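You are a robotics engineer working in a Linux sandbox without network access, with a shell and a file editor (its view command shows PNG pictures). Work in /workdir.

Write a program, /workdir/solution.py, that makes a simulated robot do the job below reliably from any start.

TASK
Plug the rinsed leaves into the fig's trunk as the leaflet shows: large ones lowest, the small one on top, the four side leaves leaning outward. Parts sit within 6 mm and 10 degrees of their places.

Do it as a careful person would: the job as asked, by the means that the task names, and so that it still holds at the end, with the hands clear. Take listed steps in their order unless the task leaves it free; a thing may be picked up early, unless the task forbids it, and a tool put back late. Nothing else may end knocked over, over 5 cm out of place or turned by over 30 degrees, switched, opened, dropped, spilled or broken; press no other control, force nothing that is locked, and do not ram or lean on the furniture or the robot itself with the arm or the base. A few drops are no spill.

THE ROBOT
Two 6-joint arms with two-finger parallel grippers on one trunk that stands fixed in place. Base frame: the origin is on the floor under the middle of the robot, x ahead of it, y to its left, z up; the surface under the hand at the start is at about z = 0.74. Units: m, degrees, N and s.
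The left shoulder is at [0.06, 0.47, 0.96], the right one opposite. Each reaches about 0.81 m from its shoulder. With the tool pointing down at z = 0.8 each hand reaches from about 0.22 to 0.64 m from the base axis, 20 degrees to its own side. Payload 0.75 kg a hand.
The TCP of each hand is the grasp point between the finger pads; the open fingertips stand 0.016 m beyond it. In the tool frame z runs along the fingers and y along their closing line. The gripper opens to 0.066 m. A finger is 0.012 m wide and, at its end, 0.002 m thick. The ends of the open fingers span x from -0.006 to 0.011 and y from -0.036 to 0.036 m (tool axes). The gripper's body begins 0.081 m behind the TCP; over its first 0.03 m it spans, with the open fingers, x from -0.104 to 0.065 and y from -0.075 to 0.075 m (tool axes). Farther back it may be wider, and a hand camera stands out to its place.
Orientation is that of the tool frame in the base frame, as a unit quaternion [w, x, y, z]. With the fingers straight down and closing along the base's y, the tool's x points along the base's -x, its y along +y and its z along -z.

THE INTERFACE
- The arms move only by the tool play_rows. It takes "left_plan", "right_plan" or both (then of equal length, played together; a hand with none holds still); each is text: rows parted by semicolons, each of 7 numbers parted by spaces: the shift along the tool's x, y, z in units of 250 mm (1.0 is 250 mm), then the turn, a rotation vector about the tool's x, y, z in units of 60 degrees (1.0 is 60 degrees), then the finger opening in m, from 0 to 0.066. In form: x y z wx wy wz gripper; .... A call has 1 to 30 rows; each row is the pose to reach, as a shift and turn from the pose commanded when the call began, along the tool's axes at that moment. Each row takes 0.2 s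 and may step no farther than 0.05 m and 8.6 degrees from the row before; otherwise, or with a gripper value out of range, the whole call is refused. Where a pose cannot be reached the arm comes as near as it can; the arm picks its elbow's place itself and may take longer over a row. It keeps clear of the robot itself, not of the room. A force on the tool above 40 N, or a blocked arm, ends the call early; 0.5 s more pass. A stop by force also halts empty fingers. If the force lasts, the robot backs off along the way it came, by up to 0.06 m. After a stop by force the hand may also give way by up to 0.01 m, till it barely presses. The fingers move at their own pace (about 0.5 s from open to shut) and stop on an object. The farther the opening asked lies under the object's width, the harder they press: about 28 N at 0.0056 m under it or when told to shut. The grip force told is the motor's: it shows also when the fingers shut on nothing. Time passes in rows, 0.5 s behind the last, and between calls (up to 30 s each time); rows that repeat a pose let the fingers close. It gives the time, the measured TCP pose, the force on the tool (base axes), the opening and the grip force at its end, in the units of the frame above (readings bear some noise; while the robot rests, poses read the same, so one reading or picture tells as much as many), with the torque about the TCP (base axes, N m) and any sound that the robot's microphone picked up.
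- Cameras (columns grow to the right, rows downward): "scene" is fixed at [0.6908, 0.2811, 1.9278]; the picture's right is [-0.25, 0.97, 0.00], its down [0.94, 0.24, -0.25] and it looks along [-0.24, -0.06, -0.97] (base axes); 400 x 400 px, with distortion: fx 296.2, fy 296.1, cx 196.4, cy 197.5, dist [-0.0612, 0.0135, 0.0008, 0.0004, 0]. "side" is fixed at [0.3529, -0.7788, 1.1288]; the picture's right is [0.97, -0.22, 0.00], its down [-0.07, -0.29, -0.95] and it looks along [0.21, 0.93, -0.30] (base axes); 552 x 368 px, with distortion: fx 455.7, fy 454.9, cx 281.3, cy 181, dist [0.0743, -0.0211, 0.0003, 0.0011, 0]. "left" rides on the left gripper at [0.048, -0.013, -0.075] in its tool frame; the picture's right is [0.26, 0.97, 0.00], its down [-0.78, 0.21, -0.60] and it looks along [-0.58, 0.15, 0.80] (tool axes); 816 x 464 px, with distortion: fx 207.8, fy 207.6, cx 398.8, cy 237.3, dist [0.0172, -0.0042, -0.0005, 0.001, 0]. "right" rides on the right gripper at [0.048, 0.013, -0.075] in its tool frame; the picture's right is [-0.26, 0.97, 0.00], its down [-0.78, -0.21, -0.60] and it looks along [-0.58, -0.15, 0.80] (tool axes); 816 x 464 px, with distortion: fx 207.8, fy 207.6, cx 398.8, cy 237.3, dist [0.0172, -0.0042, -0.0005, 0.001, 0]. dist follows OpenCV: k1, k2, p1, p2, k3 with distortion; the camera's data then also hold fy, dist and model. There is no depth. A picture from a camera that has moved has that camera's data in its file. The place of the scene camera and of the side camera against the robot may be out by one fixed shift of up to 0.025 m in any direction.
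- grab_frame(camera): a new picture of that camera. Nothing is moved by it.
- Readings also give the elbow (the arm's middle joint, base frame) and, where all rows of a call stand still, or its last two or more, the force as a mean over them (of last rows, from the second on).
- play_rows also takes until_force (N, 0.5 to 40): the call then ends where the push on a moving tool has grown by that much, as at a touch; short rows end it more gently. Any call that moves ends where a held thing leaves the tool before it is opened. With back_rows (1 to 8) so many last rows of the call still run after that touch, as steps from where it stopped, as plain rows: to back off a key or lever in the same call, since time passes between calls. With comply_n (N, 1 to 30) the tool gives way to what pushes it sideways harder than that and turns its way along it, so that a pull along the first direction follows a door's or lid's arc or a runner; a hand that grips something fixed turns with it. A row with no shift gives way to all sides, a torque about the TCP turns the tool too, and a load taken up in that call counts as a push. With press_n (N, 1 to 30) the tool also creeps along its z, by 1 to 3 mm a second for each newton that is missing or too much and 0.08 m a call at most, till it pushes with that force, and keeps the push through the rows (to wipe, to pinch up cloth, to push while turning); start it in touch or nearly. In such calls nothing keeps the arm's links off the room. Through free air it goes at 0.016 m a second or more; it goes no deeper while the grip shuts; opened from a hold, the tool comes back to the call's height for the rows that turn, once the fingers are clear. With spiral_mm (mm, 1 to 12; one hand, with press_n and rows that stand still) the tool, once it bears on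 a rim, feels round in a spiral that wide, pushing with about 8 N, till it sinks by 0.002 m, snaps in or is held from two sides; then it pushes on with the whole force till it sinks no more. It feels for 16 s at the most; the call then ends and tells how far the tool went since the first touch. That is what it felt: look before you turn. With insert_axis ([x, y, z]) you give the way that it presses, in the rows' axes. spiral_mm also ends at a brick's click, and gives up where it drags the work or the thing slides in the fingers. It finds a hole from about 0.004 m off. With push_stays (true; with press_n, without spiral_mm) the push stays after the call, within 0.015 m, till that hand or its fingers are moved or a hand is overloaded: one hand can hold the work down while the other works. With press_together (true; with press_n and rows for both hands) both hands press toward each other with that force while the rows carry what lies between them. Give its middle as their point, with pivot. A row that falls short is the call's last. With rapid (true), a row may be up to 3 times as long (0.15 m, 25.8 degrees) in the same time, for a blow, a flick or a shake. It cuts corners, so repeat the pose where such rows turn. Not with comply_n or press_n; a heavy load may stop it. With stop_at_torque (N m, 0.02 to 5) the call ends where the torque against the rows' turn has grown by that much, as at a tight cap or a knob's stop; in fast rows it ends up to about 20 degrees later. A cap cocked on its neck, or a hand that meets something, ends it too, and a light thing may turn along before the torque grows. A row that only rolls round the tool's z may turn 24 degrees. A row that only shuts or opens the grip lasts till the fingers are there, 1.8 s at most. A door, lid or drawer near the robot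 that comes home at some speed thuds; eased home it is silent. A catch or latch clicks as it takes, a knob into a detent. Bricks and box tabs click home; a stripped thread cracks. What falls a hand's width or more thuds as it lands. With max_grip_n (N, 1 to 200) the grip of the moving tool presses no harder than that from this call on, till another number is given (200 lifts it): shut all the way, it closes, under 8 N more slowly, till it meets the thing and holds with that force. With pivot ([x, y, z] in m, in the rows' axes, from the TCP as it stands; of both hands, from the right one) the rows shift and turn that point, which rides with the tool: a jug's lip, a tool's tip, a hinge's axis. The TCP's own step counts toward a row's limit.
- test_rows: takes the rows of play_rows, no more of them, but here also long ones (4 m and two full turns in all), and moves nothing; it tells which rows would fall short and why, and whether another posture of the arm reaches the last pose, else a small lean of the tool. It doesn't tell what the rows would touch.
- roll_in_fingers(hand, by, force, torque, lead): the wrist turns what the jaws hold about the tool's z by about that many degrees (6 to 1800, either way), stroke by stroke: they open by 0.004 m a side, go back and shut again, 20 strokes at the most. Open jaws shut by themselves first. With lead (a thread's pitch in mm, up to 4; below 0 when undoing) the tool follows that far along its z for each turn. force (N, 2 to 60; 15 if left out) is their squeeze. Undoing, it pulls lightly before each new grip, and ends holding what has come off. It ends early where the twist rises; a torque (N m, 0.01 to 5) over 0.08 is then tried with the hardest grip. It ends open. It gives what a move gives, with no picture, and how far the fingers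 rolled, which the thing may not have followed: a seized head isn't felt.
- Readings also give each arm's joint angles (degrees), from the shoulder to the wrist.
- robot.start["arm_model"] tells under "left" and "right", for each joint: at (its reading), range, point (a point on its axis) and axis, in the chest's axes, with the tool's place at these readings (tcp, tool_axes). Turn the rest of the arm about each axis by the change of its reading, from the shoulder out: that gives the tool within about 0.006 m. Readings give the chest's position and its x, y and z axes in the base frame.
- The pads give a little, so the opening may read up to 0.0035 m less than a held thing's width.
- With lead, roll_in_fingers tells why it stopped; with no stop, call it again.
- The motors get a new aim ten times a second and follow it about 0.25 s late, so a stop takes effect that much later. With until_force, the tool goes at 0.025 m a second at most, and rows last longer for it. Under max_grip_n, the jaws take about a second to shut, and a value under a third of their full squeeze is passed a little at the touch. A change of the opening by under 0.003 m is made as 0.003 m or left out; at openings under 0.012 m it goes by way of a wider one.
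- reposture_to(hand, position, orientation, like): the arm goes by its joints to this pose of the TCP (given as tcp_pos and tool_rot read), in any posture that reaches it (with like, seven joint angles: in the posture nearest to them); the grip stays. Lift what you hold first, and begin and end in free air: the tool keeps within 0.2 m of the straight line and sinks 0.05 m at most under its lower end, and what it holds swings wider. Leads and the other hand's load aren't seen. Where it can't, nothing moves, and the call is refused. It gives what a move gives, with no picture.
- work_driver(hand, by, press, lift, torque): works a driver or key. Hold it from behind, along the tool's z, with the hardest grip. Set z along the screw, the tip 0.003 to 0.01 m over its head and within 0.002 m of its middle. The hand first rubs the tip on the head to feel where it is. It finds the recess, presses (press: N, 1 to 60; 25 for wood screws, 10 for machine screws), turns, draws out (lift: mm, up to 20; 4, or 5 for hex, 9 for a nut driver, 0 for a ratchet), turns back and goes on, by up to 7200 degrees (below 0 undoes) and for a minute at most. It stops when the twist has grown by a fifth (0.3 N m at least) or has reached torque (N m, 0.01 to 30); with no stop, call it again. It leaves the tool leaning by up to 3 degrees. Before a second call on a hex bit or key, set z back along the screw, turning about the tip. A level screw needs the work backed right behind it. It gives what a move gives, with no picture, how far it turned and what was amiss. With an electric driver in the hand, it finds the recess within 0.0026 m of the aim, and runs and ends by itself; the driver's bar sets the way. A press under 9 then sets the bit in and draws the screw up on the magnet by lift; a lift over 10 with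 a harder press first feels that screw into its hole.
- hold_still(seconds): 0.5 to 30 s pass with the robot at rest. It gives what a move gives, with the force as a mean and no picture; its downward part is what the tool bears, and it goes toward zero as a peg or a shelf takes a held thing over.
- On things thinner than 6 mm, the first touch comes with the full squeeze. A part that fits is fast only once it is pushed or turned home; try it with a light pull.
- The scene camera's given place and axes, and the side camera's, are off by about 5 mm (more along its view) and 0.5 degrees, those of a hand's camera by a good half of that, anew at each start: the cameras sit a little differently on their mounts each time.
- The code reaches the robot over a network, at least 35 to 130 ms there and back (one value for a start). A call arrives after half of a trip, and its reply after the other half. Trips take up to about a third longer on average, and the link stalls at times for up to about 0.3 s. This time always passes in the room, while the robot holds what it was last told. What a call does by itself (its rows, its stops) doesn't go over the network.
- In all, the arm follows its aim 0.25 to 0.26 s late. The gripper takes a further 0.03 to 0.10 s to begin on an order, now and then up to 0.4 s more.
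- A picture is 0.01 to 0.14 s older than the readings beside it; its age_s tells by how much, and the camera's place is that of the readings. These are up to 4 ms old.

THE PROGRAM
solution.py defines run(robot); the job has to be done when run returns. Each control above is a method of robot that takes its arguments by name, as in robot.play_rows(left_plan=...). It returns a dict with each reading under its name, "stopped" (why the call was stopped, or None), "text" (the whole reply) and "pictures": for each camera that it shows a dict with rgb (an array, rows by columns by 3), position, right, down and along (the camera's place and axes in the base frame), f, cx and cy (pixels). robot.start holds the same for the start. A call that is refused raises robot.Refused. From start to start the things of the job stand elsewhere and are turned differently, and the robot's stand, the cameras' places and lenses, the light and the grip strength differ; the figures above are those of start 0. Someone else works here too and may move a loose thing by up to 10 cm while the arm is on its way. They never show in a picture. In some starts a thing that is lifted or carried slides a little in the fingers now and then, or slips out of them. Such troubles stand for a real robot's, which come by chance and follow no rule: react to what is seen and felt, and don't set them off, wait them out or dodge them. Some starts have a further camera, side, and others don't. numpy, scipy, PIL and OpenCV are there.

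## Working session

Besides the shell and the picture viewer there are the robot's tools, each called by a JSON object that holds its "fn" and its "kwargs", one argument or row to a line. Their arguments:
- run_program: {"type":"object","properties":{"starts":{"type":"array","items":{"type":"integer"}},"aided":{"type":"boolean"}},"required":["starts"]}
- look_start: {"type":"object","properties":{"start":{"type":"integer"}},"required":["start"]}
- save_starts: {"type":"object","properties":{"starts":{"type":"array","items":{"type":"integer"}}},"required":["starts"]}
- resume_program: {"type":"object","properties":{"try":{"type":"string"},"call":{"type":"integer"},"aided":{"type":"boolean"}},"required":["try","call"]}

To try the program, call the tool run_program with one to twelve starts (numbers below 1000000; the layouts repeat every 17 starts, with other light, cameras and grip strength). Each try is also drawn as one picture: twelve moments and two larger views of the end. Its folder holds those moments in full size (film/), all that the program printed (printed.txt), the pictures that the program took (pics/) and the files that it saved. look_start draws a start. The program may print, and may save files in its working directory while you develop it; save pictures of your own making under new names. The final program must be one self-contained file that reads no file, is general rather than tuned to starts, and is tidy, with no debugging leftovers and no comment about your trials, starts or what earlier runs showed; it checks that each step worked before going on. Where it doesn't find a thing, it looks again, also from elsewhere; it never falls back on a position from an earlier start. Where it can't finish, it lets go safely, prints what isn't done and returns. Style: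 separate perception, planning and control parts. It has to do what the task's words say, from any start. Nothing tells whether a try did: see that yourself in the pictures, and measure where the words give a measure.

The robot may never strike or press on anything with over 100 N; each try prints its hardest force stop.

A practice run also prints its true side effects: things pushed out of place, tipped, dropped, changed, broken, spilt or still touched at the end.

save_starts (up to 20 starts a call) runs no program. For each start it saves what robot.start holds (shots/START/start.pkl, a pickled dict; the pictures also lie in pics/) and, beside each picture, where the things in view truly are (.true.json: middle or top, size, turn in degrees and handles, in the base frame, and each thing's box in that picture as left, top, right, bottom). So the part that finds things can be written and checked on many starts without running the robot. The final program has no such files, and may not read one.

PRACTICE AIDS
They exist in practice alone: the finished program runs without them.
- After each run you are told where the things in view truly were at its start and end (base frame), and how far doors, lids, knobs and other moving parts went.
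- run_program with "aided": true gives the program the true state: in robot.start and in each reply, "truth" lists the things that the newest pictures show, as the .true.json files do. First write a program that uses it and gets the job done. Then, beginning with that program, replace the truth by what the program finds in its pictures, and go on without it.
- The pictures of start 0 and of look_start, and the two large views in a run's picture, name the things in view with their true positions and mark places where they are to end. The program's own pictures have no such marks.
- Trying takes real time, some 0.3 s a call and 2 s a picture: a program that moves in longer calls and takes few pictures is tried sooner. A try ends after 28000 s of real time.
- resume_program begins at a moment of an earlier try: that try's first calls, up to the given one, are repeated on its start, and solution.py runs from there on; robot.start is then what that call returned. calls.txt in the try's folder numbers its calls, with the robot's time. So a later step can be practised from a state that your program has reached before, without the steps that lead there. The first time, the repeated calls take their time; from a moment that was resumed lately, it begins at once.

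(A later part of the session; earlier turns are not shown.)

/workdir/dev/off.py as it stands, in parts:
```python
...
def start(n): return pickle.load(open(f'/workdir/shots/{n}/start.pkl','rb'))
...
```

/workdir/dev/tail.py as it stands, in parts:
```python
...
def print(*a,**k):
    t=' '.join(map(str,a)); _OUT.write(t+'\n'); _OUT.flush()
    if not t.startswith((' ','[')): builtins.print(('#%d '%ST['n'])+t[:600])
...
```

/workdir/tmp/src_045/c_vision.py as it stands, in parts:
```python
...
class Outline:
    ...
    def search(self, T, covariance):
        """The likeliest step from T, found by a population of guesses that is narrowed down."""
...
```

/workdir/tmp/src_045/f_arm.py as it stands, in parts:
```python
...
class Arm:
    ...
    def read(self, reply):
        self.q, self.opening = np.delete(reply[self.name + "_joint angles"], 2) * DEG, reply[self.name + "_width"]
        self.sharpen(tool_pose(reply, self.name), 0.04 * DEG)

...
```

View /workdir/tmp/a.png

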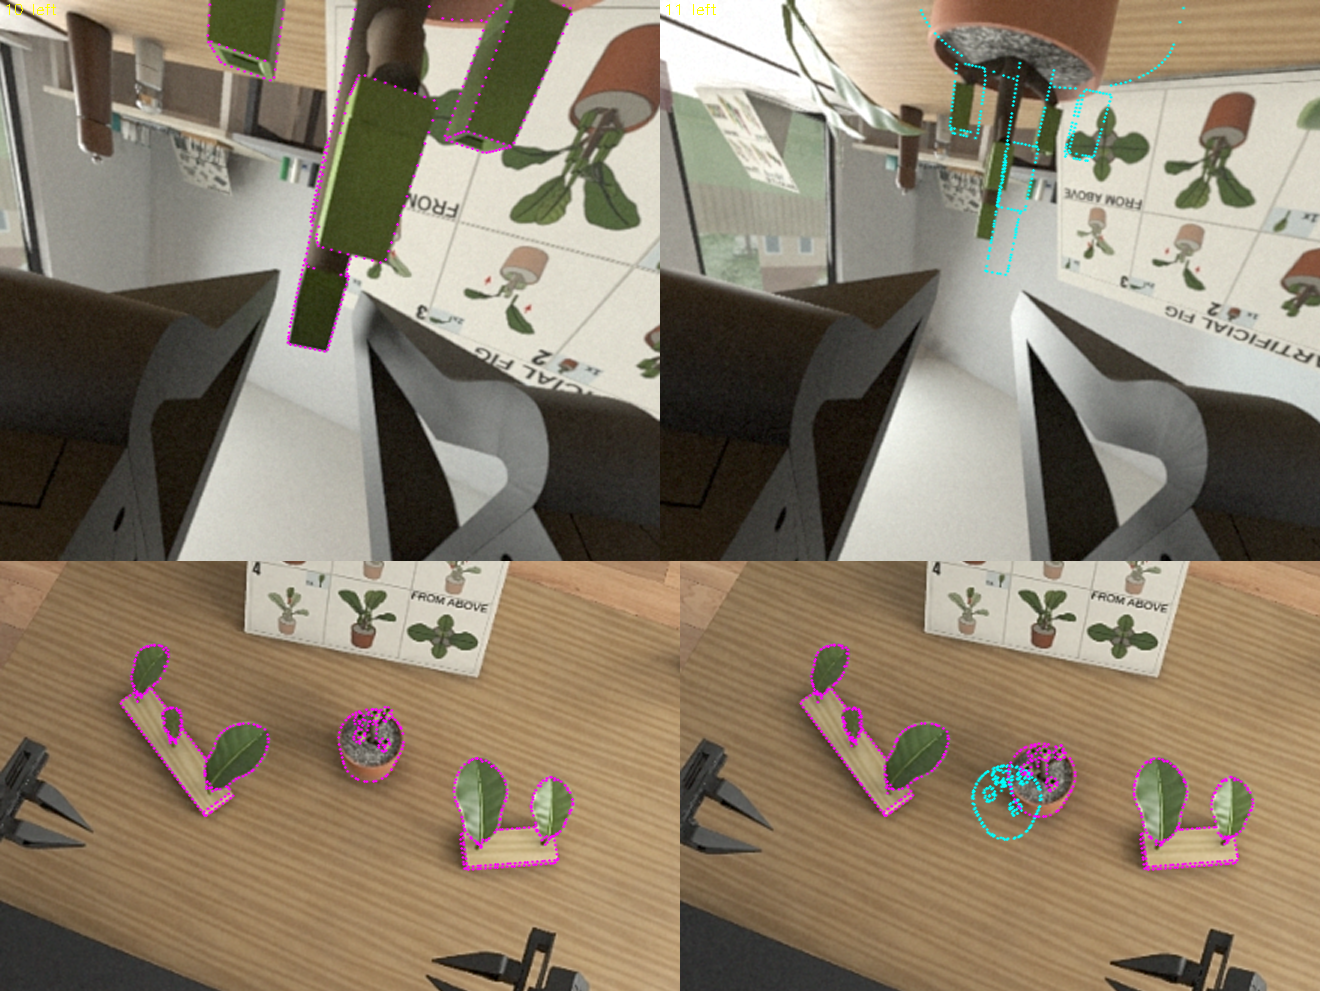

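```bash
cd /workdir; cat > tmp/t9.py <<'EOF'
import re,glob,numpy as np
rows=[]
for d in sorted(glob.glob('/workdir/runs/03[4589]_start*')+glob.glob('/workdir/runs/04[0-9]_start*')):
    tr=open(d+'/trace.txt').read()
    for k,m in enumerate(re.finditer(r'skim (\[\[.*?\]\]) (\[.*?\])',tr)):
        f=re.search(r'#(\d+) (\w) sees pot: (\w+) n\d+ s([\d.]+).*?\[(.*?)\]',tr[m.end():]); st=np.array(f[5].split(),float)
        planted=tr[:m.start()].count('release')
        rows.append((np.hypot(*st[:2]) if f[3]=='True' else 99,d[-12:],planted,f[2],m[1],st))
print(len(rows),np.percentile([r[0] for r in rows],[50,75,90,95]).round(1))
for r in sorted(rows,key=lambda r:-r[0])[:22]: print('%.0f'%r[0],*r[1:5],r[5][[0,1,5]])
H=np.array([eval(r[4]) for r in rows]); first=np.array([r[2]==0 for r in rows])
for sel in (first,~first): print(sel.sum(),'\n',np.percentile(H[sel],[10,50,90],axis=0).round().astype(int).transpose(1,0,2))
EOF
python tmp/t9.py
```

```text
188 [ 5.1  6.9  9.4 10.9]
99 040_start122 5 l [[0, 1, 9, 9, 10, 11, 12, 12, 12, 12, 11], [14, 15, 9, 1, 0, -1, -2, -2, -2, -2, -20]] [ -8.6 -13.1   3. ]
99 042_start139 0 l [[0, 3, 5, 6, 7, 6, 4, 2, 1, -1, 0], [12, 12, 9, 4, 1, 2, 4, 6, 7, 10, -11]] [-10.   -8.   -5.1]
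99 046_start173 0 l [[0, 2, 2, 3, 4, 6, 7, 7, 5, 4, 4], [12, 13, 13, 12, 10, 5, 2, 2, 3, 5, -12]] [22.2  2.5  6. ]
62 042_start122 0 l [[0, 2, 2, 3, 4, 5, 6, 8, 8, 8, 8], [13, 14, 14, 12, 10, 6, 3, 2, 1, 1, -16]] [62.1 -6.9 -6. ]
37 044_start142 5 r [[0, 1, 1, 2, 13, 15, 16, 16, 17, 17, 17], [13, 16, 17, 18, 7, -5, -6, -7, -7, -8, -25]] [-37.1  -2.3   0.3]
16 039_start116 5 l [[0, 1, 2, 1, 8, 9, 10, 10, 10, 10, 10], [15, 17, 17, 18, 12, 2, 1, 1, 1, 1, -17]] [-16.3   0.3   0.7]
13 038_start103 5 r [[0, 0, 0, 1, 1, 1, 1, 9, 6, 19, 19], [13, 16, 19, 21, 23, 24, 26, 18, 10, -9, -27]] [12.6  2.2  2.4]
11 045_start154 0 r [[0, 0, 0, -1, -1, -1, -2, -2, -2, -3, -2], [14, 17, 20, 24, 29, 33, 38, 40, 40, 41, 8]] [10.6  3.1  0. ]
11 044_start147 0 l [[0, 0, 0, 0, -1, -1, 0, 1, 1, 2, 1], [12, 15, 18, 22, 26, 30, 33, 36, 36, 35, -12]] [10.9  1.   0.4]
11 045_start153 0 r [[1, 0, 0, 0, 0, -1, -1, -1, -2, -2, -2], [13, 16, 19, 22, 25, 29, 33, 38, 39, 39, -9]] [10.8  1.6 -0.2]
11 /040_start96 0 l [[0, 0, 0, 0, 0, 0, 0, 0, 1, 1, 1], [12, 15, 19, 22, 25, 28, 31, 34, 36, 36, -12]] [-10.6  -1.8   0.5]
11 038_start103 0 r [[0, 0, -1, -2, -2, -3, -3, -4, -5, -5, -5], [13, 16, 20, 25, 31, 38, 41, 41, 42, 43, 10]] [-10.7  -0.9  -0.1]
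11 042_start137 0 r [[0, 0, -1, -1, -1, -2, -2, -2, -2, -3, -3], [14, 17, 20, 25, 29, 35, 40, 41, 41, 41, 8]] [9.7 4.1 1.3]
11 /035_start98 0 r [[0, -1, -1, -2, -3, -3, -4, -4, -5, -5, -5], [13, 16, 21, 27, 33, 40, 41, 41, 42, 42, 9]] [-10.5   0.6  -0. ]
11 039_start113 0 l [[0, 0, 0, 0, 0, 0, 1, 0, 1, 2, 1], [12, 15, 18, 21, 24, 27, 29, 32, 33, 34, -12]] [-10.1  -2.9   0.3]
10 039_start119 0 r [[0, 0, 0, 0, 0, 1, 1, 0, 0, 0, 0], [13, 16, 19, 22, 24, 26, 28, 31, 34, 38, -10]] [-10.3  -0.6  -0.5]
10 042_start134 0 r [[0, 0, 0, 0, 0, 0, -1, -1, -1, -1, -1], [13, 17, 20, 24, 27, 30, 34, 38, 39, 39, -8]] [-2.  -9.9 -0.7]
10 042_start136 0 r [[0, 0, 0, 0, 0, -1, -1, -1, -2, -2, -2], [13, 17, 20, 23, 26, 30, 35, 39, 39, 39, -8]] [ 9.5  0.7 -0.4]
9 /035_start96 0 l [[0, 1, 0, 0, 1, 1, 1, 2, 2, 3, 2], [12, 15, 17, 20, 22, 23, 25, 25, 25, 25, -13]] [-9.1 -2.3  0.1]
9 039_start121 0 l [[0, 0, 0, 1, 1, 2, 2, 2, 2, 3, 3], [12, 15, 18, 20, 22, 23, 23, 23, 23, 22, -13]] [-0.9 -9.3 -0.6]
9 038_start102 0 r [[0, 0, -1, -1, -1, -1, -1, -2, -2, -3, -3], [13, 16, 19, 23, 27, 32, 37, 39, 40, 40, 7]] [-9.3  0.1  0.1]
9 040_start113 0 l [[0, 0, 0, 0, 0, 0, 0, 1, 1, 2, 2], [13, 16, 19, 22, 26, 29, 32, 35, 36, 36, -12]] [-8.4 -3.3  0.1]
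127 
 [[[  0   0  -1  -1  -1  -1  -1  -1  -1  -1  -3]
  [  0   0   0   0   1   1   1   1   2   2   1]
  [  0   1   1   2   2   2   2   3   4   4   2]]

 [[ 12  15  16  17  15  11  11  10  10  10 -13]
  [ 13  16  18  20  23  25  26  27  27  26 -11]
  [ 14  17  20  24  28  33  37  39  39  39  -5]]]
61 
 [[[  0   0   0   1   1   1   1   1   1   1   0]
  [  0   1   1   1   2   2   2   2   2   2   1]
  [  0   1   5   7   9   9   9   9   5  10   2]]

 [[ 13  15  13   9   9   9   8   8   8   8 -12]
  [ 14  16  17  18  12  10  10  10  10  10  -9]
  [ 14  17  19  21  23  24  25  25  21  14  -7]]]
```

```bash
cd /workdir && ls && wc -l src/*.py && cat src/f_arm.py
```

```text
__pycache__
build.sh
dev
pics
runs
sheet.py
shots
solution.py
src
start0
tmp
   168 src/a_geom.py
   177 src/b_models.py
   195 src/c_vision.py
   316 src/d_world.py
   439 src/e_plan.py
   147 src/f_arm.py
   537 src/g_work.py
  1979 total


# ==================================================================== control: the arms

def tool_pose(reply, name):
    w, x, y, z = reply[name + "_tool_rot"]
    return pose(reply[name + "_tcp_pos"], Rotation.from_quat([x, y, z, w]).as_matrix())


class Arm:
    """Drives one arm along joint paths, aiming past each goal by as much as weight and friction hold it back."""

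    FRICTION = np.array([0.11, 0.74, 0.38, 0.15, 0.18, 0.2]) * DEG
    SAG = np.array([0, 2.2, 1.65, 4.6, 1.5, 0]) * DEG  # per metre of lever
    JITTER = np.array([0.1, 0.16, 0.17, 0.22, 0.19, 0.25]) * DEG

    def __init__(self, robot, name, world, arms):
        self.robot, self.name, self.world, self.arms = robot, name, world, arms
        self.hand, self.chain = world.hands[name], Chain(name)
        self.read(robot.start)
        self.aim, self.asked = self.q, self.opening
        self.leads = np.array([-self.FRICTION, self.FRICTION])

    def read(self, reply):
        self.q, self.opening = np.delete(reply[self.name + "_joint angles"], 2) * DEG, reply[self.name + "_width"]
        self.sharpen(tool_pose(reply, self.name), 0.04 * DEG)

    def sharpen(self, T, doubt):
        """Corrects the joints' readings, which are off by about doubt, by a reading of the tool's pose."""
        weight = 1 / spread(0.1, 0.06)
        J, rest = self.chain.jacobian(self.q) * weight[:, None], step_of(inv(self.chain.tool(self.q)) @ T)
        self.q = self.q + np.linalg.solve(J.T @ J + np.eye(6) / doubt ** 2, J.T @ (rest * weight))
        self.world.note_arm(self.name, self.q, self.opening)

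    def call(self, control, **arguments):
        """Calls one of the robot's controls, and reads both arms from its reply."""
        try:
            reply = getattr(self.robot, control)(**arguments)
        except self.robot.Refused as refusal:
            raise Trouble(f"the {self.name} arm refused a move: {refusal}") from None
        for arm in self.arms.values():
            arm.read(reply)
        return reply

    def play(self, aims, opening=None):
        """Plays one row for each aim of the joints."""
        self.asked = self.asked if opening is None else opening
        for first in range(0, len(aims), 30):
            batch, start = aims[first:first + 30], inv(self.chain.tool(self.aim))
            steps = [step_of(start @ self.chain.tool(q)) / spread(250, 60) for q in batch]
            rows = ";".join(" ".join(f"{value:.6f}" for value in (*step, self.asked)) for step in steps)
            reply = self.call("play_rows", **{self.name + "_plan": rows})
            self.aim = batch[-1]
            if reply["stopped"] or "short" in reply["text"]:
                for name, arm in self.arms.items():
                    if arm is self or name + " hand" in str(reply["stopped"]):
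                        arm.aim = arm.q
                raise Trouble(f"the {self.name} arm was stopped: {reply['stopped'] or 'it fell short'}")

    def reposture(self, T):
        q = self.chain.joints(T)
        x, y, z, w = Rotation.from_matrix(T[:3, :3]).as_quat().tolist()
        self.call("reposture_to", hand=self.name, position=T[:3, 3].tolist(), orientation=[w, x, y, z],
                  like=np.insert(q / DEG, 2, 0).tolist())
        self.aim = q

    def sag(self, q):
        T, axes, points = self.chain.links(q)
        return self.SAG * np.cross(axes, backed(T, 0.1)[:3, 3] - points)[:, 2]

    def follow(self, path, pace, opening=None, free=True):
        """Moves through postures by at most pace a row. A move through free air refines the friction estimates."""
        last, way, aims = self.q, np.zeros(6), [self.aim]
        for q in path:
            way = np.where(np.abs(q - last) > 0.03 * DEG, np.sign(q - last), way)
            lead = self.leads.mean(0) + way * (self.leads[1] - self.leads[0]) / 2
            first, goal = last + lead + self.sag(last), q + lead + self.sag(q)
            aims += self.rows(aims[-1], first, 30 * MM) + self.rows(first, goal, pace)
            last = q
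        self.play(aims[1:] + aims[-1:] * 2, opening)
        if free:
            if np.greater(gap(self.chain.tool(last), self.chain.tool(self.q)), (18 * MM, 4 * DEG)).any():
                raise Trouble(f"the {self.name} arm is being held back")
            lag = np.clip(last - self.q, -0.6 * DEG, 0.6 * DEG) * (way != 0)
            usual = np.array([-self.FRICTION, self.FRICTION])
            self.leads = np.clip(self.leads + lag * np.where([way < 0, way > 0], 0.25, 0.15), usual - DEG, usual + DEG)

    def rows(self, start, goal, pace):
        """Aims from start to goal, so many that no row is longer than pace or turns by much."""
        samples = [self.chain.tool(q) for q in np.linspace(start, goal, 6)]
        shift, turn = 5 * np.max([gap(A, B) for A, B in zip(samples, samples[1:])], 0)
        count = int(np.ceil(max(shift / pace, turn / min(7.5 * DEG, pace / MM * 0.3 * DEG + DEG)) - 1e-3))
        return list(np.linspace(start, goal, count + 1)[1:])

    def posture(self, T):
        if self.chain.leeway(q := self.hand.joints(T)) < -4 * DEG:
            raise Trouble(f"the {self.name} arm cannot reach that far")
        return q

    def glide(self, T, pace=10 * MM, opening=None, free=True):
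        """Moves the hand along a straight line."""
        start = self.hand.pose
        count = int(max(np.divide(gap(start, T), (25 * MM, 8 * DEG)))) + 1
        path = [self.posture(between(start, T, (k + 1) / count)) for k in range(count)]
        if np.abs(np.diff([self.q, *path], axis=0)).max() > 60 * DEG:
            raise Trouble(f"the {self.name} wrist would have to turn over")
        self.follow(path, pace, opening, free)

    def settle(self, T, point, tolerance, tries=8):
        """Trims a point of the hand, and its axes, with as few joints as will do. Returns whether it had to."""
        for attempt in range(tries):
            now = self.hand.pose
            turn = np.kron(np.eye(2), now[:3, :3]) @ adjoint(pose(-point)) / tolerance[:, None]
            error = turn @ step_of(inv(now) @ T)
            if length(error) < 1:
                return attempt > 0
            J, options = turn @ self.chain.jacobian(self.q), []
            for moving in np.array(list(itertools.product((0, 1), repeat=6))[1:]):
                used = J * moving
                change = np.linalg.solve(used.T @ used + np.eye(6) / (8 * DEG) ** 2, used.T @ error)
                rest = length(error - J @ change)
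                options.append((max(rest, 0.8), rest ** 2 + np.sum((used * self.JITTER) ** 2), tuple(change)))
            self.follow([self.q + min(options)[2]], 10 * MM)
        return True

    def skim(self, goal):
        """Moves a heavy thing along the table, pulling upward only so hard that it barely leaves it."""
        start, pull = self.hand.pose, 14 * MM
        for share in np.linspace(0, 1, 10):
            q = self.posture(raised(between(start, goal, share), pull))
            self.play(self.rows(self.aim, q + self.leads.mean(0) + self.sag(q), 8 * MM))
            if not self.holds():
                raise Trouble(f"the load has slipped out of the {self.name} hand")
            pull = np.clip(pull + 1.5 * (start[2, 3] + 2 * MM - self.hand.pose[2, 3]), 10 * MM, 38 * MM)
        self.glide(raised(self.hand.pose, start[2, 3] - self.hand.pose[2, 3] - 2 * MM), 4 * MM, free=False)

    def dipped(self, q, point, way):
        """The posture q after the shoulder alone has lowered a point of the hand by this way."""
        arm = apply(self.hand.links(q)[0], point) - self.chain.shoulder
        return q + np.eye(6)[1] * way / (arm @ rot(UP * self.chain.sign * q[0]) @ AHEAD)

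    def holds(self, thinnest=2.5 * MM):
        """Whether the fingers are shut on something; a stem is thicker than the default, a blade is not."""
        return self.asked == 0 and thinnest < self.opening < 14 * MM

    def grip(self, opening):
        self.play([self.aim] * 4, opening)
```

```bash
cd /workdir && cat src/g_work.py
```

```text
# ==================================================================== control: the job

class Worker:
    """Does the job step by step, and checks each step with the cameras and the fingers."""

    MOST_STEPS, MOST_TRIES = 50, 12  # in all, and for one thing

    def __init__(self, robot):
        self.robot, self.world = robot, World()
        self.arms, self.mounts = {}, {}
        self.tries = collections.Counter()  # for each thing
        self.setbacks = 0  # failed steps in a row in which no leaf was taken up or lost
        for name, camera in self.world.cameras.items():
            T = Picture(robot.start["pictures"][name]).pose
            if name in HANDS:
                self.arms[name] = Arm(robot, name, self.world, self.arms)
                self.mounts[name] = inv(tool_pose(robot.start, name)) @ T
                self.world.place(camera, self.world.hands[name], self.mounts[name], spread(3, 0.4))
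            else:
                self.world.place(camera, None, T, spread(15, 0.6))

    # ---------------------------------------------------------------- looking

    def picture(self, name):
        picture = Picture(self.robot.grab_frame(camera=name)["pictures"][name])
        if name in HANDS:
            self.arms[name].sharpen(picture.pose @ inv(self.mounts[name]), 0.2 * DEG)
            for body in (self.world.hands[name], *self.world.riders(self.world.hands[name])):
                self.world.loosen(body, spread(0.2, 0.15))
        return picture

    def look(self, name, *bodies, **terms):
        """Corrects the estimates of the bodies by a new picture. Returns those that it showed."""
        picture = self.picture(name)
        return [body for body in bodies if self.world.fit(name, picture, body, **terms)]

    def watch(self, names, *bodies, **terms):
        """Looks at the bodies with these cameras; each must show in one of them, and the first must show something."""
        hands, seen = self.world.hands, []
        for name in names:
            others = [hands[other] for other in names if other != name and self.world.pot not in bodies]
            if not (seen := seen + self.look(name, *bodies, *others, **terms)):
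                break
        for body in bodies:
            if body not in seen:
                raise Trouble(f"the {body.name} is not where it was expected")

    def view(self, name, points, nearest, **wishes):
        """Brings an empty hand to where its camera sees these points. Returns whether there is such a place."""
        world, arm = self.world, self.arms[name]
        if world.riders(arm.hand) or (T := plan_view(world, name, points, nearest, **wishes)) is None:
            return False
        if path := Room(world, name, WIDE).route(arm.q, arm.posture(T)):
            arm.follow(path, 30 * MM, WIDE)
        return bool(path)

    def check_hold(self, leaf):
        """Looks how a leaf sits in the fingers, since it may have slid on the way."""
        name = self.world.holder(leaf)
        if self.world.fit(name, picture := self.picture(name), leaf, 0.55) is False or not self.arms[name].holds():
            self.world.seek_in_hand(name, picture, leaf)

    def set_up(self):
        """Finds out from its own fingers how each camera sits, and brings the hands out of the way."""
        for name, arm in self.arms.items():
            for opening in (WIDE, NARROW):
                arm.grip(opening)
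                self.look(name, arm.hand, least=0.5)
        waiting = list(HANDS)
        for shift in np.array([[0, 0, 0], [0, 0, 0], [0, 0, 50], [40, 0, 0], [40, 0, 80]]) * MM:
            for name in list(waiting):
                with contextlib.suppress(Trouble):
                    self.arms[name].reposture(pose(shift) @ rest_pose(name))
                    waiting.remove(name)
        if waiting:
            raise Trouble(f"the {waiting[0]} arm cannot take up its working posture")

    def survey(self):
        """Checks that the pot and the blocks are where they were, and seeks them where they are not."""
        world, picture = self.world, self.picture("scene")
        bodies = [world.pot] + [block for block in world.blocks if block not in world.lost or world.riders(block)]
        missing = [body for body in bodies if body in world.lost or world.fit("scene", picture, body, 0.55) is False]
        if missing and any([self.rest(name) for name in HANDS]):
            picture = self.picture("scene")
        for body in missing:
            if body not in world.lost and world.fit("scene", picture, body, 0.55):
                continue
            needed = body is world.pot or world.riders(body)
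            if not world.seek("scene", picture, body, [[0.5, 0]], [0.27, 0.5]) and needed:
                self.search(body)
        if np.isinf(world.limit):
            world.limit = max(body.pose[0, 3] for body in bodies) + 0.13
            middle = np.mean([block.pose[1, 3] for block in world.blocks])
            for leaf in world.leaves:
                leaf.hand = "left" if leaf.parent.pose[1, 3] > middle else "right"

    def search(self, body, spots=()):
        """Seeks a lost thing with the hand cameras: first at these spots, then all over the table."""
        world, fallen = self.world, body in self.world.leaves
        for x, y, *_ in [*spots, *itertools.product((0.45, 0.28, 0.6), (0, 0.2, -0.2, 0.38, -0.38))]:
            patch = corners([x, y, TABLE + 15 * MM], [40 * MM, 40 * MM, 0])
            try:
                for name in HANDS if y > 0 else HANDS[::-1]:
                    if self.view(name, patch, 0.19 if fallen else 0.36, pitches=(45, 85)):
                        picture = self.picture(name)
                        centres, reach = (world.greenery(name, picture)[1][:4], 0.04) if fallen else ([[x, y]], 0.13)
                        if world.seek(name, picture, body, centres, [reach, reach]):
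                            return
                        self.rest(name)
                        break
            except Trouble:
                self.recover()
        raise Trouble(f"the {body.name} is nowhere to be seen")

    def find_fallen(self, leaf):
        """Finds a fallen leaf roughly from above, and then exactly with a hand camera that sees it from the side."""
        world, picture = self.world, self.picture("scene")
        world.lose(leaf)
        spots = world.greenery("scene", picture)[1]
        if world.seek("scene", picture, leaf, spots[:12], [0.04, 0.04]):
            rough, points = leaf.pose, apply(leaf.pose, np.r_[[-UP * PEG], midrib_of(leaf.size, [0, 0.5, 1])[0] * MM])
            world.lose(leaf)
            for name in (HANDS if rough[1, 3] > 0 else HANDS[::-1]) * 2:
                if self.view(name, points, 0.18, pitches=(35, 85), across=unit(points[-1] - points[0])):
                    if world.seek(name, self.picture(name), leaf, [points[2]], [0.03, 0.03], [rough]):
                        return
                    self.rest(name)
        self.search(leaf, spots[:3])

    # ---------------------------------------------------------------- moving

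    def travel(self, name, T, opening=None):
        """Moves a hand through free air; the other hand makes way if it has to."""
        arm, other = self.arms[name], other_hand(name)
        goal = arm.posture(T)
        for last_try in (False, True):
            room = Room(self.world, name, opening)
            path = room.route(arm.q, goal) if room.clearance(goal) > (MM if last_try else 12 * MM) else None
            if path:
                return arm.follow(path, 30 * MM, opening)
            if not last_try and not self.world.riders(self.world.hands[other]):
                self.rest(other)
        raise Trouble(f"there is no free way for the {name} arm")

    def rest(self, name):
        """Brings a hand out of the way. Returns whether it had to move."""
        arm = self.arms[name]
        if np.less(gap(arm.hand.pose, rest_pose(name)), (40 * MM, 15 * DEG)).all():
            return False
        path = Room(self.world, name).route(arm.q, arm.posture(rest_pose(name)))
        if not path:
            raise Trouble(f"there is no free way back for the {name} arm")
        arm.follow(path, 30 * MM)
        return True

    def take(self, name, body, G, opening, cameras, landmark):
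        """Brings the fingers round a body at the grip G, guided by pictures of a landmark, and shuts them."""
        arm = self.arms[name]
        self.travel(name, backed(body.pose @ G, STANDOFF), opening)
        for way in (35 * MM, 16 * MM, 0):
            self.watch(cameras, landmark, least=0.5 if way > 20 * MM else 0.4, afar=way > 20 * MM)
            arm.glide(backed(body.pose @ G, way))
            arm.settle(backed(body.pose @ G, way), PAD, spread(2, 2.5))
        for _ in range(3):
            self.watch(cameras, landmark, least=0.3)
            if not arm.settle(body.pose @ G, PAD, spread(1.3, 1.8)):
                break
        arm.grip(0)
        if not arm.holds():
            self.let_go(name, opening)
            if body in self.world.leaves and not self.world.holder(body) and not self.look(name, body, least=0.5):
                self.world.lose(body)
            raise Trouble(f"the {name} hand missed the {body.name}")
        self.world.place(body, arm.hand, inv(arm.hand.pose) @ body.pose, spread(1.5, 3))

    def let_go(self, name, opening):
        """Opens the fingers and draws the hand back; it also rises where that leaves it more room."""
        arm = self.arms[name]
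        start = arm.hand.pose
        arm.grip(opening)
        arm.glide(backed(start, 25 * MM), 6 * MM)
        room, ends = Room(self.world, name), [raised(backed(start, STANDOFF), rise * MM) for rise in (0, 16, 32)]
        arm.glide(max(ends, key=lambda T: min(room.least([T]), arm.hand.ease([T]), 15 * MM)))

    def withdraw(self, name):
        """Gets a hand out of wherever a failed step has left it."""
        world, arm = self.world, self.arms[name]
        for leaf in world.riders(arm.hand):
            if not arm.holds(0.8 * MM):
                world.lose(leaf)
        if not world.riders(arm.hand) and arm.asked < NARROW:
            arm.grip(NARROW)
        room, T = Room(world, name), arm.hand.pose
        if room.least([T]) < 15 * MM:
            ways = [[backed(T, way * MM) for way in (8, 20, 35, 60)], [raised(T, way * MM) for way in (8, 20, 30, 45)],
                    [raised(T, 20 * MM), *(backed(raised(T, 30 * MM), way * MM) for way in (0, 20, 60))]]
            ways = [way for way in ways if arm.hand.ease(way) > 0]
            for goal in max(ways, key=lambda way: sum(min(room.least([T]), 10 * MM) for T in way), default=[])[1::2]:
                arm.glide(goal, 6 * MM, free=False)
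        with contextlib.suppress(Trouble):
            self.rest(name)
        if gap(arm.hand.pose, rest_pose(name))[0] < 0.1:
            arm.reposture(rest_pose(name))

    def recover(self):
        """Brings both hands clear after a failed step, and trusts the arms' readings less than before."""
        for hand in self.world.hands.values():
            self.world.loosen(hand.parent, World.JOINT_ERROR)
        for name in sorted(HANDS, key=lambda name: len(self.world.riders(self.world.hands[name]))) * 2:
            with contextlib.suppress(Trouble):
                self.withdraw(name)

    # ---------------------------------------------------------------- the steps of the job

    def carry_pot(self, holds, goal):
        """Takes the pot by its top socket, and carries it just clear of the table to the goal."""
        world, pot = self.world, self.world.pot
        _, (_, name, G) = plan_carrying(world, holds, goal)
        arm = self.arms[name]
        self.rest(other_hand(name))
        self.take(name, pot, G, AJAR, [name], pot)
        world.mark_home()
        try:
            arm.skim(goal @ inv(pot.local))
        finally:
            world.stand(pot, pot.pose, 6, 4)
            self.let_go(name, AJAR)
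        self.watch([name], pot, least=0.5)

    def bring_pot_near(self, waiting):
        """Carries the pot, if need be, to where the arms reach the sockets of these leaves, or of the first few."""
        world, pot = self.world, self.world.pot
        for leaves in (waiting[:count] for count in range(len(waiting), 0, -1)):
            if (present := workability(world, leaves, pot.pose)) > 0.4:
                return
            holds = pot_holds(world)
            merit, goal = plan_workplace(world, leaves, holds)
            if merit > (0.5 if leaves[1:] else max(present, 0)):
                return self.carry_pot(holds, goal)

    def draw(self, leaf, G):
        """Draws a leaf out of its block with this grip."""
        world, name, arm, block, hole = self.world, leaf.hand, self.arms[leaf.hand], leaf.parent, leaf.local
        self.take(name, leaf, G, NARROW + 4 * MM, [name], block)
        start = arm.hand.pose
        arm.glide(raised(start, PEG + 15 * MM), 5 * MM)
        picture = self.picture(name)
        world.fit(name, picture, leaf)
        if world.fit(name, picture, block) is False and arm.holds():
            arm.glide(start, 4 * MM, free=False)
            world.place(leaf, block, hole, spread(0, 0))
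            world.stand(block, block.pose, 8, 8)
            self.let_go(name, NARROW + 4 * MM)
            raise Trouble(f"the {leaf.name} did not come out of its hole")

    def pick_up(self, leaf):
        """Picks a leaf up from wherever it lies, with either hand; one that lies badly is shoved elsewhere first."""
        world = self.world
        if not leaf.parent:
            self.find_fallen(leaf)
        merit, option = plan_picking(world, leaf)
        if not leaf.parent and (merit < 0.1 or self.setbacks >= 3) and (shove := plan_shoving(world, leaf))[0] > 0:
            return self.shove(leaf, *shove[1][1:])
        if merit <= 0:
            raise Trouble(f"the {leaf.name} lies out of reach")
        _, name, G, plugger = option
        self.take(name, leaf, G, NARROW + 4 * MM, [name], leaf)
        leaf.hand = plugger
        self.arms[name].glide(raised(self.arms[name].hand.pose, 50 * MM), 6 * MM)
        world.loosen(leaf, spread(2, 8))
        self.check_hold(leaf)

    def shove(self, leaf, name, T, way):
        """Shoves a leaf along the table with the fingertips."""
        arm = self.arms[name]
        self.travel(name, raised(T, STANDOFF), NARROW)
        self.look(name, leaf, least=0.5)
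        self.world.lose(leaf)
        arm.glide(T, 6 * MM, free=False)
        arm.glide(pose(way) @ T, 5 * MM, free=False)
        arm.glide(raised(pose(way) @ T, STANDOFF))
        self.rest(name)

    def lay_down(self, leaf):
        """Lays a leaf on the table, or lets go of it where it is if there is no way there."""
        world, name = self.world, self.world.holder(leaf)
        with contextlib.suppress(Trouble):
            merit, T = plan_laying(world, leaf)
            if merit > 0:
                self.travel(name, raised(T, STANDOFF))
                self.arms[name].glide(T)
        world.place(leaf, None, leaf.pose, spread(10, 20))
        with contextlib.suppress(Trouble):
            self.arms[name].grip(AJAR)

    def hand_over(self, leaf, grips):
        """Passes a leaf to the other hand, which takes it with one of these grips unless it has slid on the way."""
        taker = other_hand(giver := self.world.holder(leaf))
        if not grips:
            self.lay_down(leaf)
            raise Trouble(f"the grip on the {leaf.name} left no room for the other hand")
        merit, option = plan_meeting(self.world, leaf, giver, grips)
        if merit <= 0:
            raise Trouble(f"there is no room to pass the {leaf.name} from hand to hand")
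        self.travel(giver, option[0] @ inv(leaf.local))
        self.check_hold(leaf)
        if gap(option[0], leaf.pose)[1] > 20 * DEG or not sharing(leaf, [option[1]]):
            return
        self.take(taker, leaf, option[1], NARROW + 2 * MM, [taker, giver], leaf)
        self.let_go(giver, NARROW + 4 * MM)
        self.watch([taker, giver], leaf)

    def regrip(self, leaf, seats):
        """Passes a leaf to and fro until the hand that is to plug it in has a grip that serves. Returns the seat."""
        world, pot = self.world, self.world.pot
        for _ in range(8):
            if world.holder(leaf) != leaf.hand:
                wanted = [(merit, G) for merit, G in plugging_grips(leaf.size) if sharing(leaf, [G])]
                merit, option = plan_plugging(world, leaf, seats, pot.pose, wanted, []) if wanted else (0, None)
                self.hand_over(leaf, [option[2]] if merit > 0 else sharing(leaf, [G for _, G in DRAWING_GRIPS]))
                continue
            seat = max(seats, key=lambda seat: grip_merit(world, leaf, seat))
            if grip_merit(world, leaf, seat) > 0.2:
                return seat
            self.hand_over(leaf, sharing(leaf, PEG_GRIPS[0]) or sharing(leaf, PEG_GRIPS[1]))
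        raise Trouble(f"no grip on the {leaf.name} serves for plugging it in")

    def line_up(self, leaf, seat):
        """Carries a leaf over its socket and has the other hand watch. Returns the cameras that see the socket."""
        world, pot, name, helper = self.world, self.world.pot, leaf.hand, other_hand(leaf.hand)
        planned = leaf.local
        self.travel(name, plugging_poses(pot.pose @ seat @ inv(planned))[0])
        for way, rise in ((25 * MM, 12 * MM), (0, 8 * MM)):
            self.watch([name], pot, least=0.5, afar=way > 0)
            self.check_hold(leaf)
            if np.greater(gap(planned, leaf.local), (3 * MM, 6 * DEG)).any() and grip_merit(world, leaf, seat) <= 0:
                raise Trouble(f"the {leaf.name} has slid in the fingers")
            self.arms[name].glide(backed(raised(pot.pose @ seat @ inv(leaf.local), PEG + rise), way))
        mouth = apply(pot.pose @ seat, corners([0, 0, 4 * MM], [3 * MM, 3 * MM, 10 * MM]))
        across = unit(mouth.mean(0) - world.cameras[name].pose[:3, 3])
        helped = any(self.view(helper, mouth, nearest, across=across) for nearest in (0.12, 0.12, 0.18, 0.18, 0.24))
        return [name, helper] if helped else [name]

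    def enter(self, leaf, seat, cameras):
        """Dips the peg into the socket and pushes it home; after misses it aims off against them, and in a spiral."""
        world, pot, arm = self.world, self.world.pot, self.arms[leaf.hand]

        def tip():
            return apply(inv(pot.pose @ seat) @ leaf.pose, -UP * PEG)

        bias = np.zeros(3)
        for misses in range(9):
            spiral = rot(UP * misses * 137 * DEG) @ AHEAD * max(misses - 2, 0) ** 0.5 * MM
            for _ in range(3):
                self.watch(cameras, pot, leaf)
                point = apply(leaf.local, -UP * PEG)
                aim = pot.pose @ seat @ pose(bias + spiral + UP * PEG) @ inv(leaf.local)
                poised = arm.dipped(arm.posture(aim), point, -np.clip(tip()[2], 3 * MM, 4.5 * MM))
                if not arm.settle(arm.hand.links(poised)[0], point, spread([0.75, 0.75, 2.5], 3)):
                    break
            arm.follow([arm.dipped(arm.q, point, tip()[2] + 7 * MM)], 3 * MM, free=False)
            world.loosen(pot, spread([1, 1, 0.1], 0.4))
            world.loosen(leaf, spread(0.4, 1.5))
            self.watch(cameras, pot, leaf)
            bias = np.clip(0.7 * bias - 0.5 * (tip() - spiral), -1.5 * MM, 1.5 * MM) * [1, 1, 0]
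            if tip()[2] < -1.5 * MM and length(tip()[:2]) < 2.5 * MM:
                self.push_home(leaf, seat)
                world.loosen(pot, spread([1, 1, 0.1], 1))
                for name in cameras:
                    self.look(name, pot, leaf)
                if tip()[2] < -0.4 * PEG and length(tip()[:2]) < 5 * MM:
                    return
            arm.follow([arm.dipped(arm.q, point, tip()[2] - 5 * MM)], 5 * MM, free=False)
        raise Trouble(f"the peg of the {leaf.name} does not find its socket")

    def push_home(self, leaf, seat):
        """Pushes a peg down into its socket, harder if it does not go all the way."""
        arm, goal = self.arms[leaf.hand], self.world.pot.pose @ seat @ inv(leaf.local)
        for push in (3, 8, 14):
            arm.glide(raised(goal, -push * MM), 3 * MM, free=False)
            if arm.hand.pose[2, 3] < goal[2, 3] + 1.2 * MM:
                break
        arm.glide(arm.hand.pose)

    def release(self, leaf, seat, cameras):
        """Lets go of a leaf that is in its socket, and looks how it sits."""
        world, pot = self.world, self.world.pot
        world.place(leaf, pot, seat, spread([0.4, 0.4, 3], 3))
        world.stand(pot, pot.pose, 2, 2)
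        self.let_go(leaf.hand, NARROW)
        if not [name for name in cameras if leaf in self.look(name, pot, leaf, least=0.5)]:
            self.inspect([leaf])

    def inspect(self, leaves):
        """Looks at leaves on the trunk from up to three places each; one that shows from none of them has fallen."""
        world, pot = self.world, self.world.pot
        for leaf in leaves:
            points = apply(leaf.pose, leaf.shape.cloud[::40])
            for name in (leaf.hand, other_hand(leaf.hand), leaf.hand):
                if self.view(name, points, 0.18) and leaf in self.look(name, pot, leaf, least=0.5):
                    break
            else:
                if not self.look("scene", leaf, least=0.5):
                    world.lose(leaf)

    def reseat(self, leaf):
        """Takes a fresh look at a leaf that seems to sit badly in its socket, and pushes it home again if it does."""
        world, pot, seat = self.world, self.world.pot, self.world.seat_of(leaf)
        world.place(leaf, pot, raised(seat, (leaf.local - seat)[2, 3]), spread([0.4, 0.4, 3], 3))
        self.inspect([leaf])
        if leaf.parent is pot and not world.is_seated(leaf):
            merit, option = plan_drawing(world, leaf, pot.pose, [seat])
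            if merit <= 0:
                raise Trouble(f"the {leaf.name} sits badly and is out of reach")
            self.take(leaf.hand, leaf, option[1], NARROW, [leaf.hand], pot)
            self.push_home(leaf, seat)
            self.release(leaf, seat, [leaf.hand])

    def plant(self, leaf):
        """Does what is still needed to get a leaf into its socket."""
        world, pot = self.world, self.world.pot
        if leaf.parent is pot:
            return self.reseat(leaf)
        if not leaf.parent:
            return self.pick_up(leaf)
        waiting = [leaf] + [other for other in self.pending() if other is not leaf and other.parent is not pot]
        self.bring_pot_near(waiting)
        merit, seats = plan_seats(world, [other for other in waiting if other.size == leaf.size], pot.pose)
        seats = seats[:1] if seats[1:] and merit > 0.2 else free_seats(world, leaf.size)
        if plan_plugging(world, leaf, seats, pot.pose, away=[])[0] <= 0:
            raise Trouble(f"the socket for the {leaf.name} is out of reach")
        if leaf.parent in world.blocks:
            merit, option = plan_drawing(world, leaf, pot.pose, seats)
            if merit <= 0:
                return self.pick_up(leaf)
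            self.draw(leaf, option[1])
        seat = self.regrip(leaf, seats)
        cameras = self.line_up(leaf, seat)
        self.enter(leaf, seat, cameras)
        self.release(leaf, seat, cameras)

    def push_pot(self, name, T, way):
        """Pushes the pot along the table, cradled between the tips of the open fingers."""
        world, pot, arm = self.world, self.world.pot, self.arms[name]
        held = inv(pot.pose) @ T
        self.rest(other_hand(name))
        self.travel(name, backed(T, STANDOFF), WIDE)
        for distance in (30 * MM, 8 * MM):
            self.watch([name], pot, least=0.5, afar=distance > 20 * MM)
            arm.glide(backed(pot.pose @ held, distance))
        start = arm.hand.pose
        try:
            arm.glide(pose(way) @ pot.pose @ held, 5 * MM, free=False)
        finally:
            world.stand(pot, pose(arm.hand.pose[:3, 3] - start[:3, 3] - unit(way) * 8 * MM) @ pot.pose, 6, 8)
        arm.glide(backed(arm.hand.pose, STANDOFF))
        self.watch([name], pot, least=0.5)

    def put_pot_back(self):
        """Pushes the pot toward its first place, or carries it if it has to be turned; either helps the other out."""
        world = self.world
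        push, turned = plan_push(world), astray(world.pot.pose, world.home())[1] > 15 * DEG
        if not push or turned == (self.setbacks % 3 < 2):
            holds = pot_holds(world)
            merit, goal = plan_workplace(world, [], holds)
            if merit > 0:
                return self.carry_pot(holds, goal)
        if not push:
            raise Trouble("the pot can be neither pushed nor carried back")
        self.push_pot(*push)

    def undone(self):
        return [leaf for leaf in self.world.leaves if not self.world.is_seated(leaf)]

    def pending(self):
        return [leaf for leaf in self.undone() if self.tries[leaf] < self.MOST_TRIES]

    def pot_is_back(self):
        return np.less(astray(self.world.pot.pose, self.world.home()), (40 * MM, 22 * DEG)).all()

    def advance(self):
        """Does the next step of the job. Returns whether nothing was left to do."""
        world = self.world
        self.survey()
        held = world.held()
        if held and (held not in self.pending() or self.setbacks >= 3):
            self.lay_down(held)
            self.recover()
        elif self.pending():
            leaf = held or self.pending()[0]
            self.tries[leaf] += 1
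            self.plant(leaf)
        elif not self.pot_is_back() and self.tries[world.pot] < self.MOST_TRIES:
            self.tries[world.pot] += 1
            self.put_pot_back()
        else:
            for name in HANDS:
                self.rest(name)
            seen = self.look("scene", *world.riders(world.pot), least=0.5)
            self.inspect([leaf for leaf in world.riders(world.pot) if leaf not in seen or leaf in self.undone()])
            return not self.pending()
        return False

    def leave(self):
        """Lays down whatever is still in a hand, and brings the hands clear."""
        for leaf in filter(self.world.holder, self.world.leaves):
            self.lay_down(leaf)
        self.recover()

    def work(self):
        self.set_up()
        for _ in range(self.MOST_STEPS):
            held = self.world.held()
            try:
                if self.advance():
                    return
                self.setbacks = 0
            except (Trouble, ValueError) as trouble:
                print(f"Trying again: {trouble}.")
                self.recover()
                self.setbacks = self.setbacks + 1 if self.world.held() is held else 0


def run(robot):
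    worker = Worker(robot)
    try:
        worker.work()
    except Trouble as trouble:
        print(f"Giving up: {trouble}.")
    finally:
        worker.leave()
        for leaf in worker.undone():
            print(f"Not done: the {leaf.name} is not plugged in.")
        if not worker.pot_is_back():
            print("Not done: the pot is not back at its place.")
```

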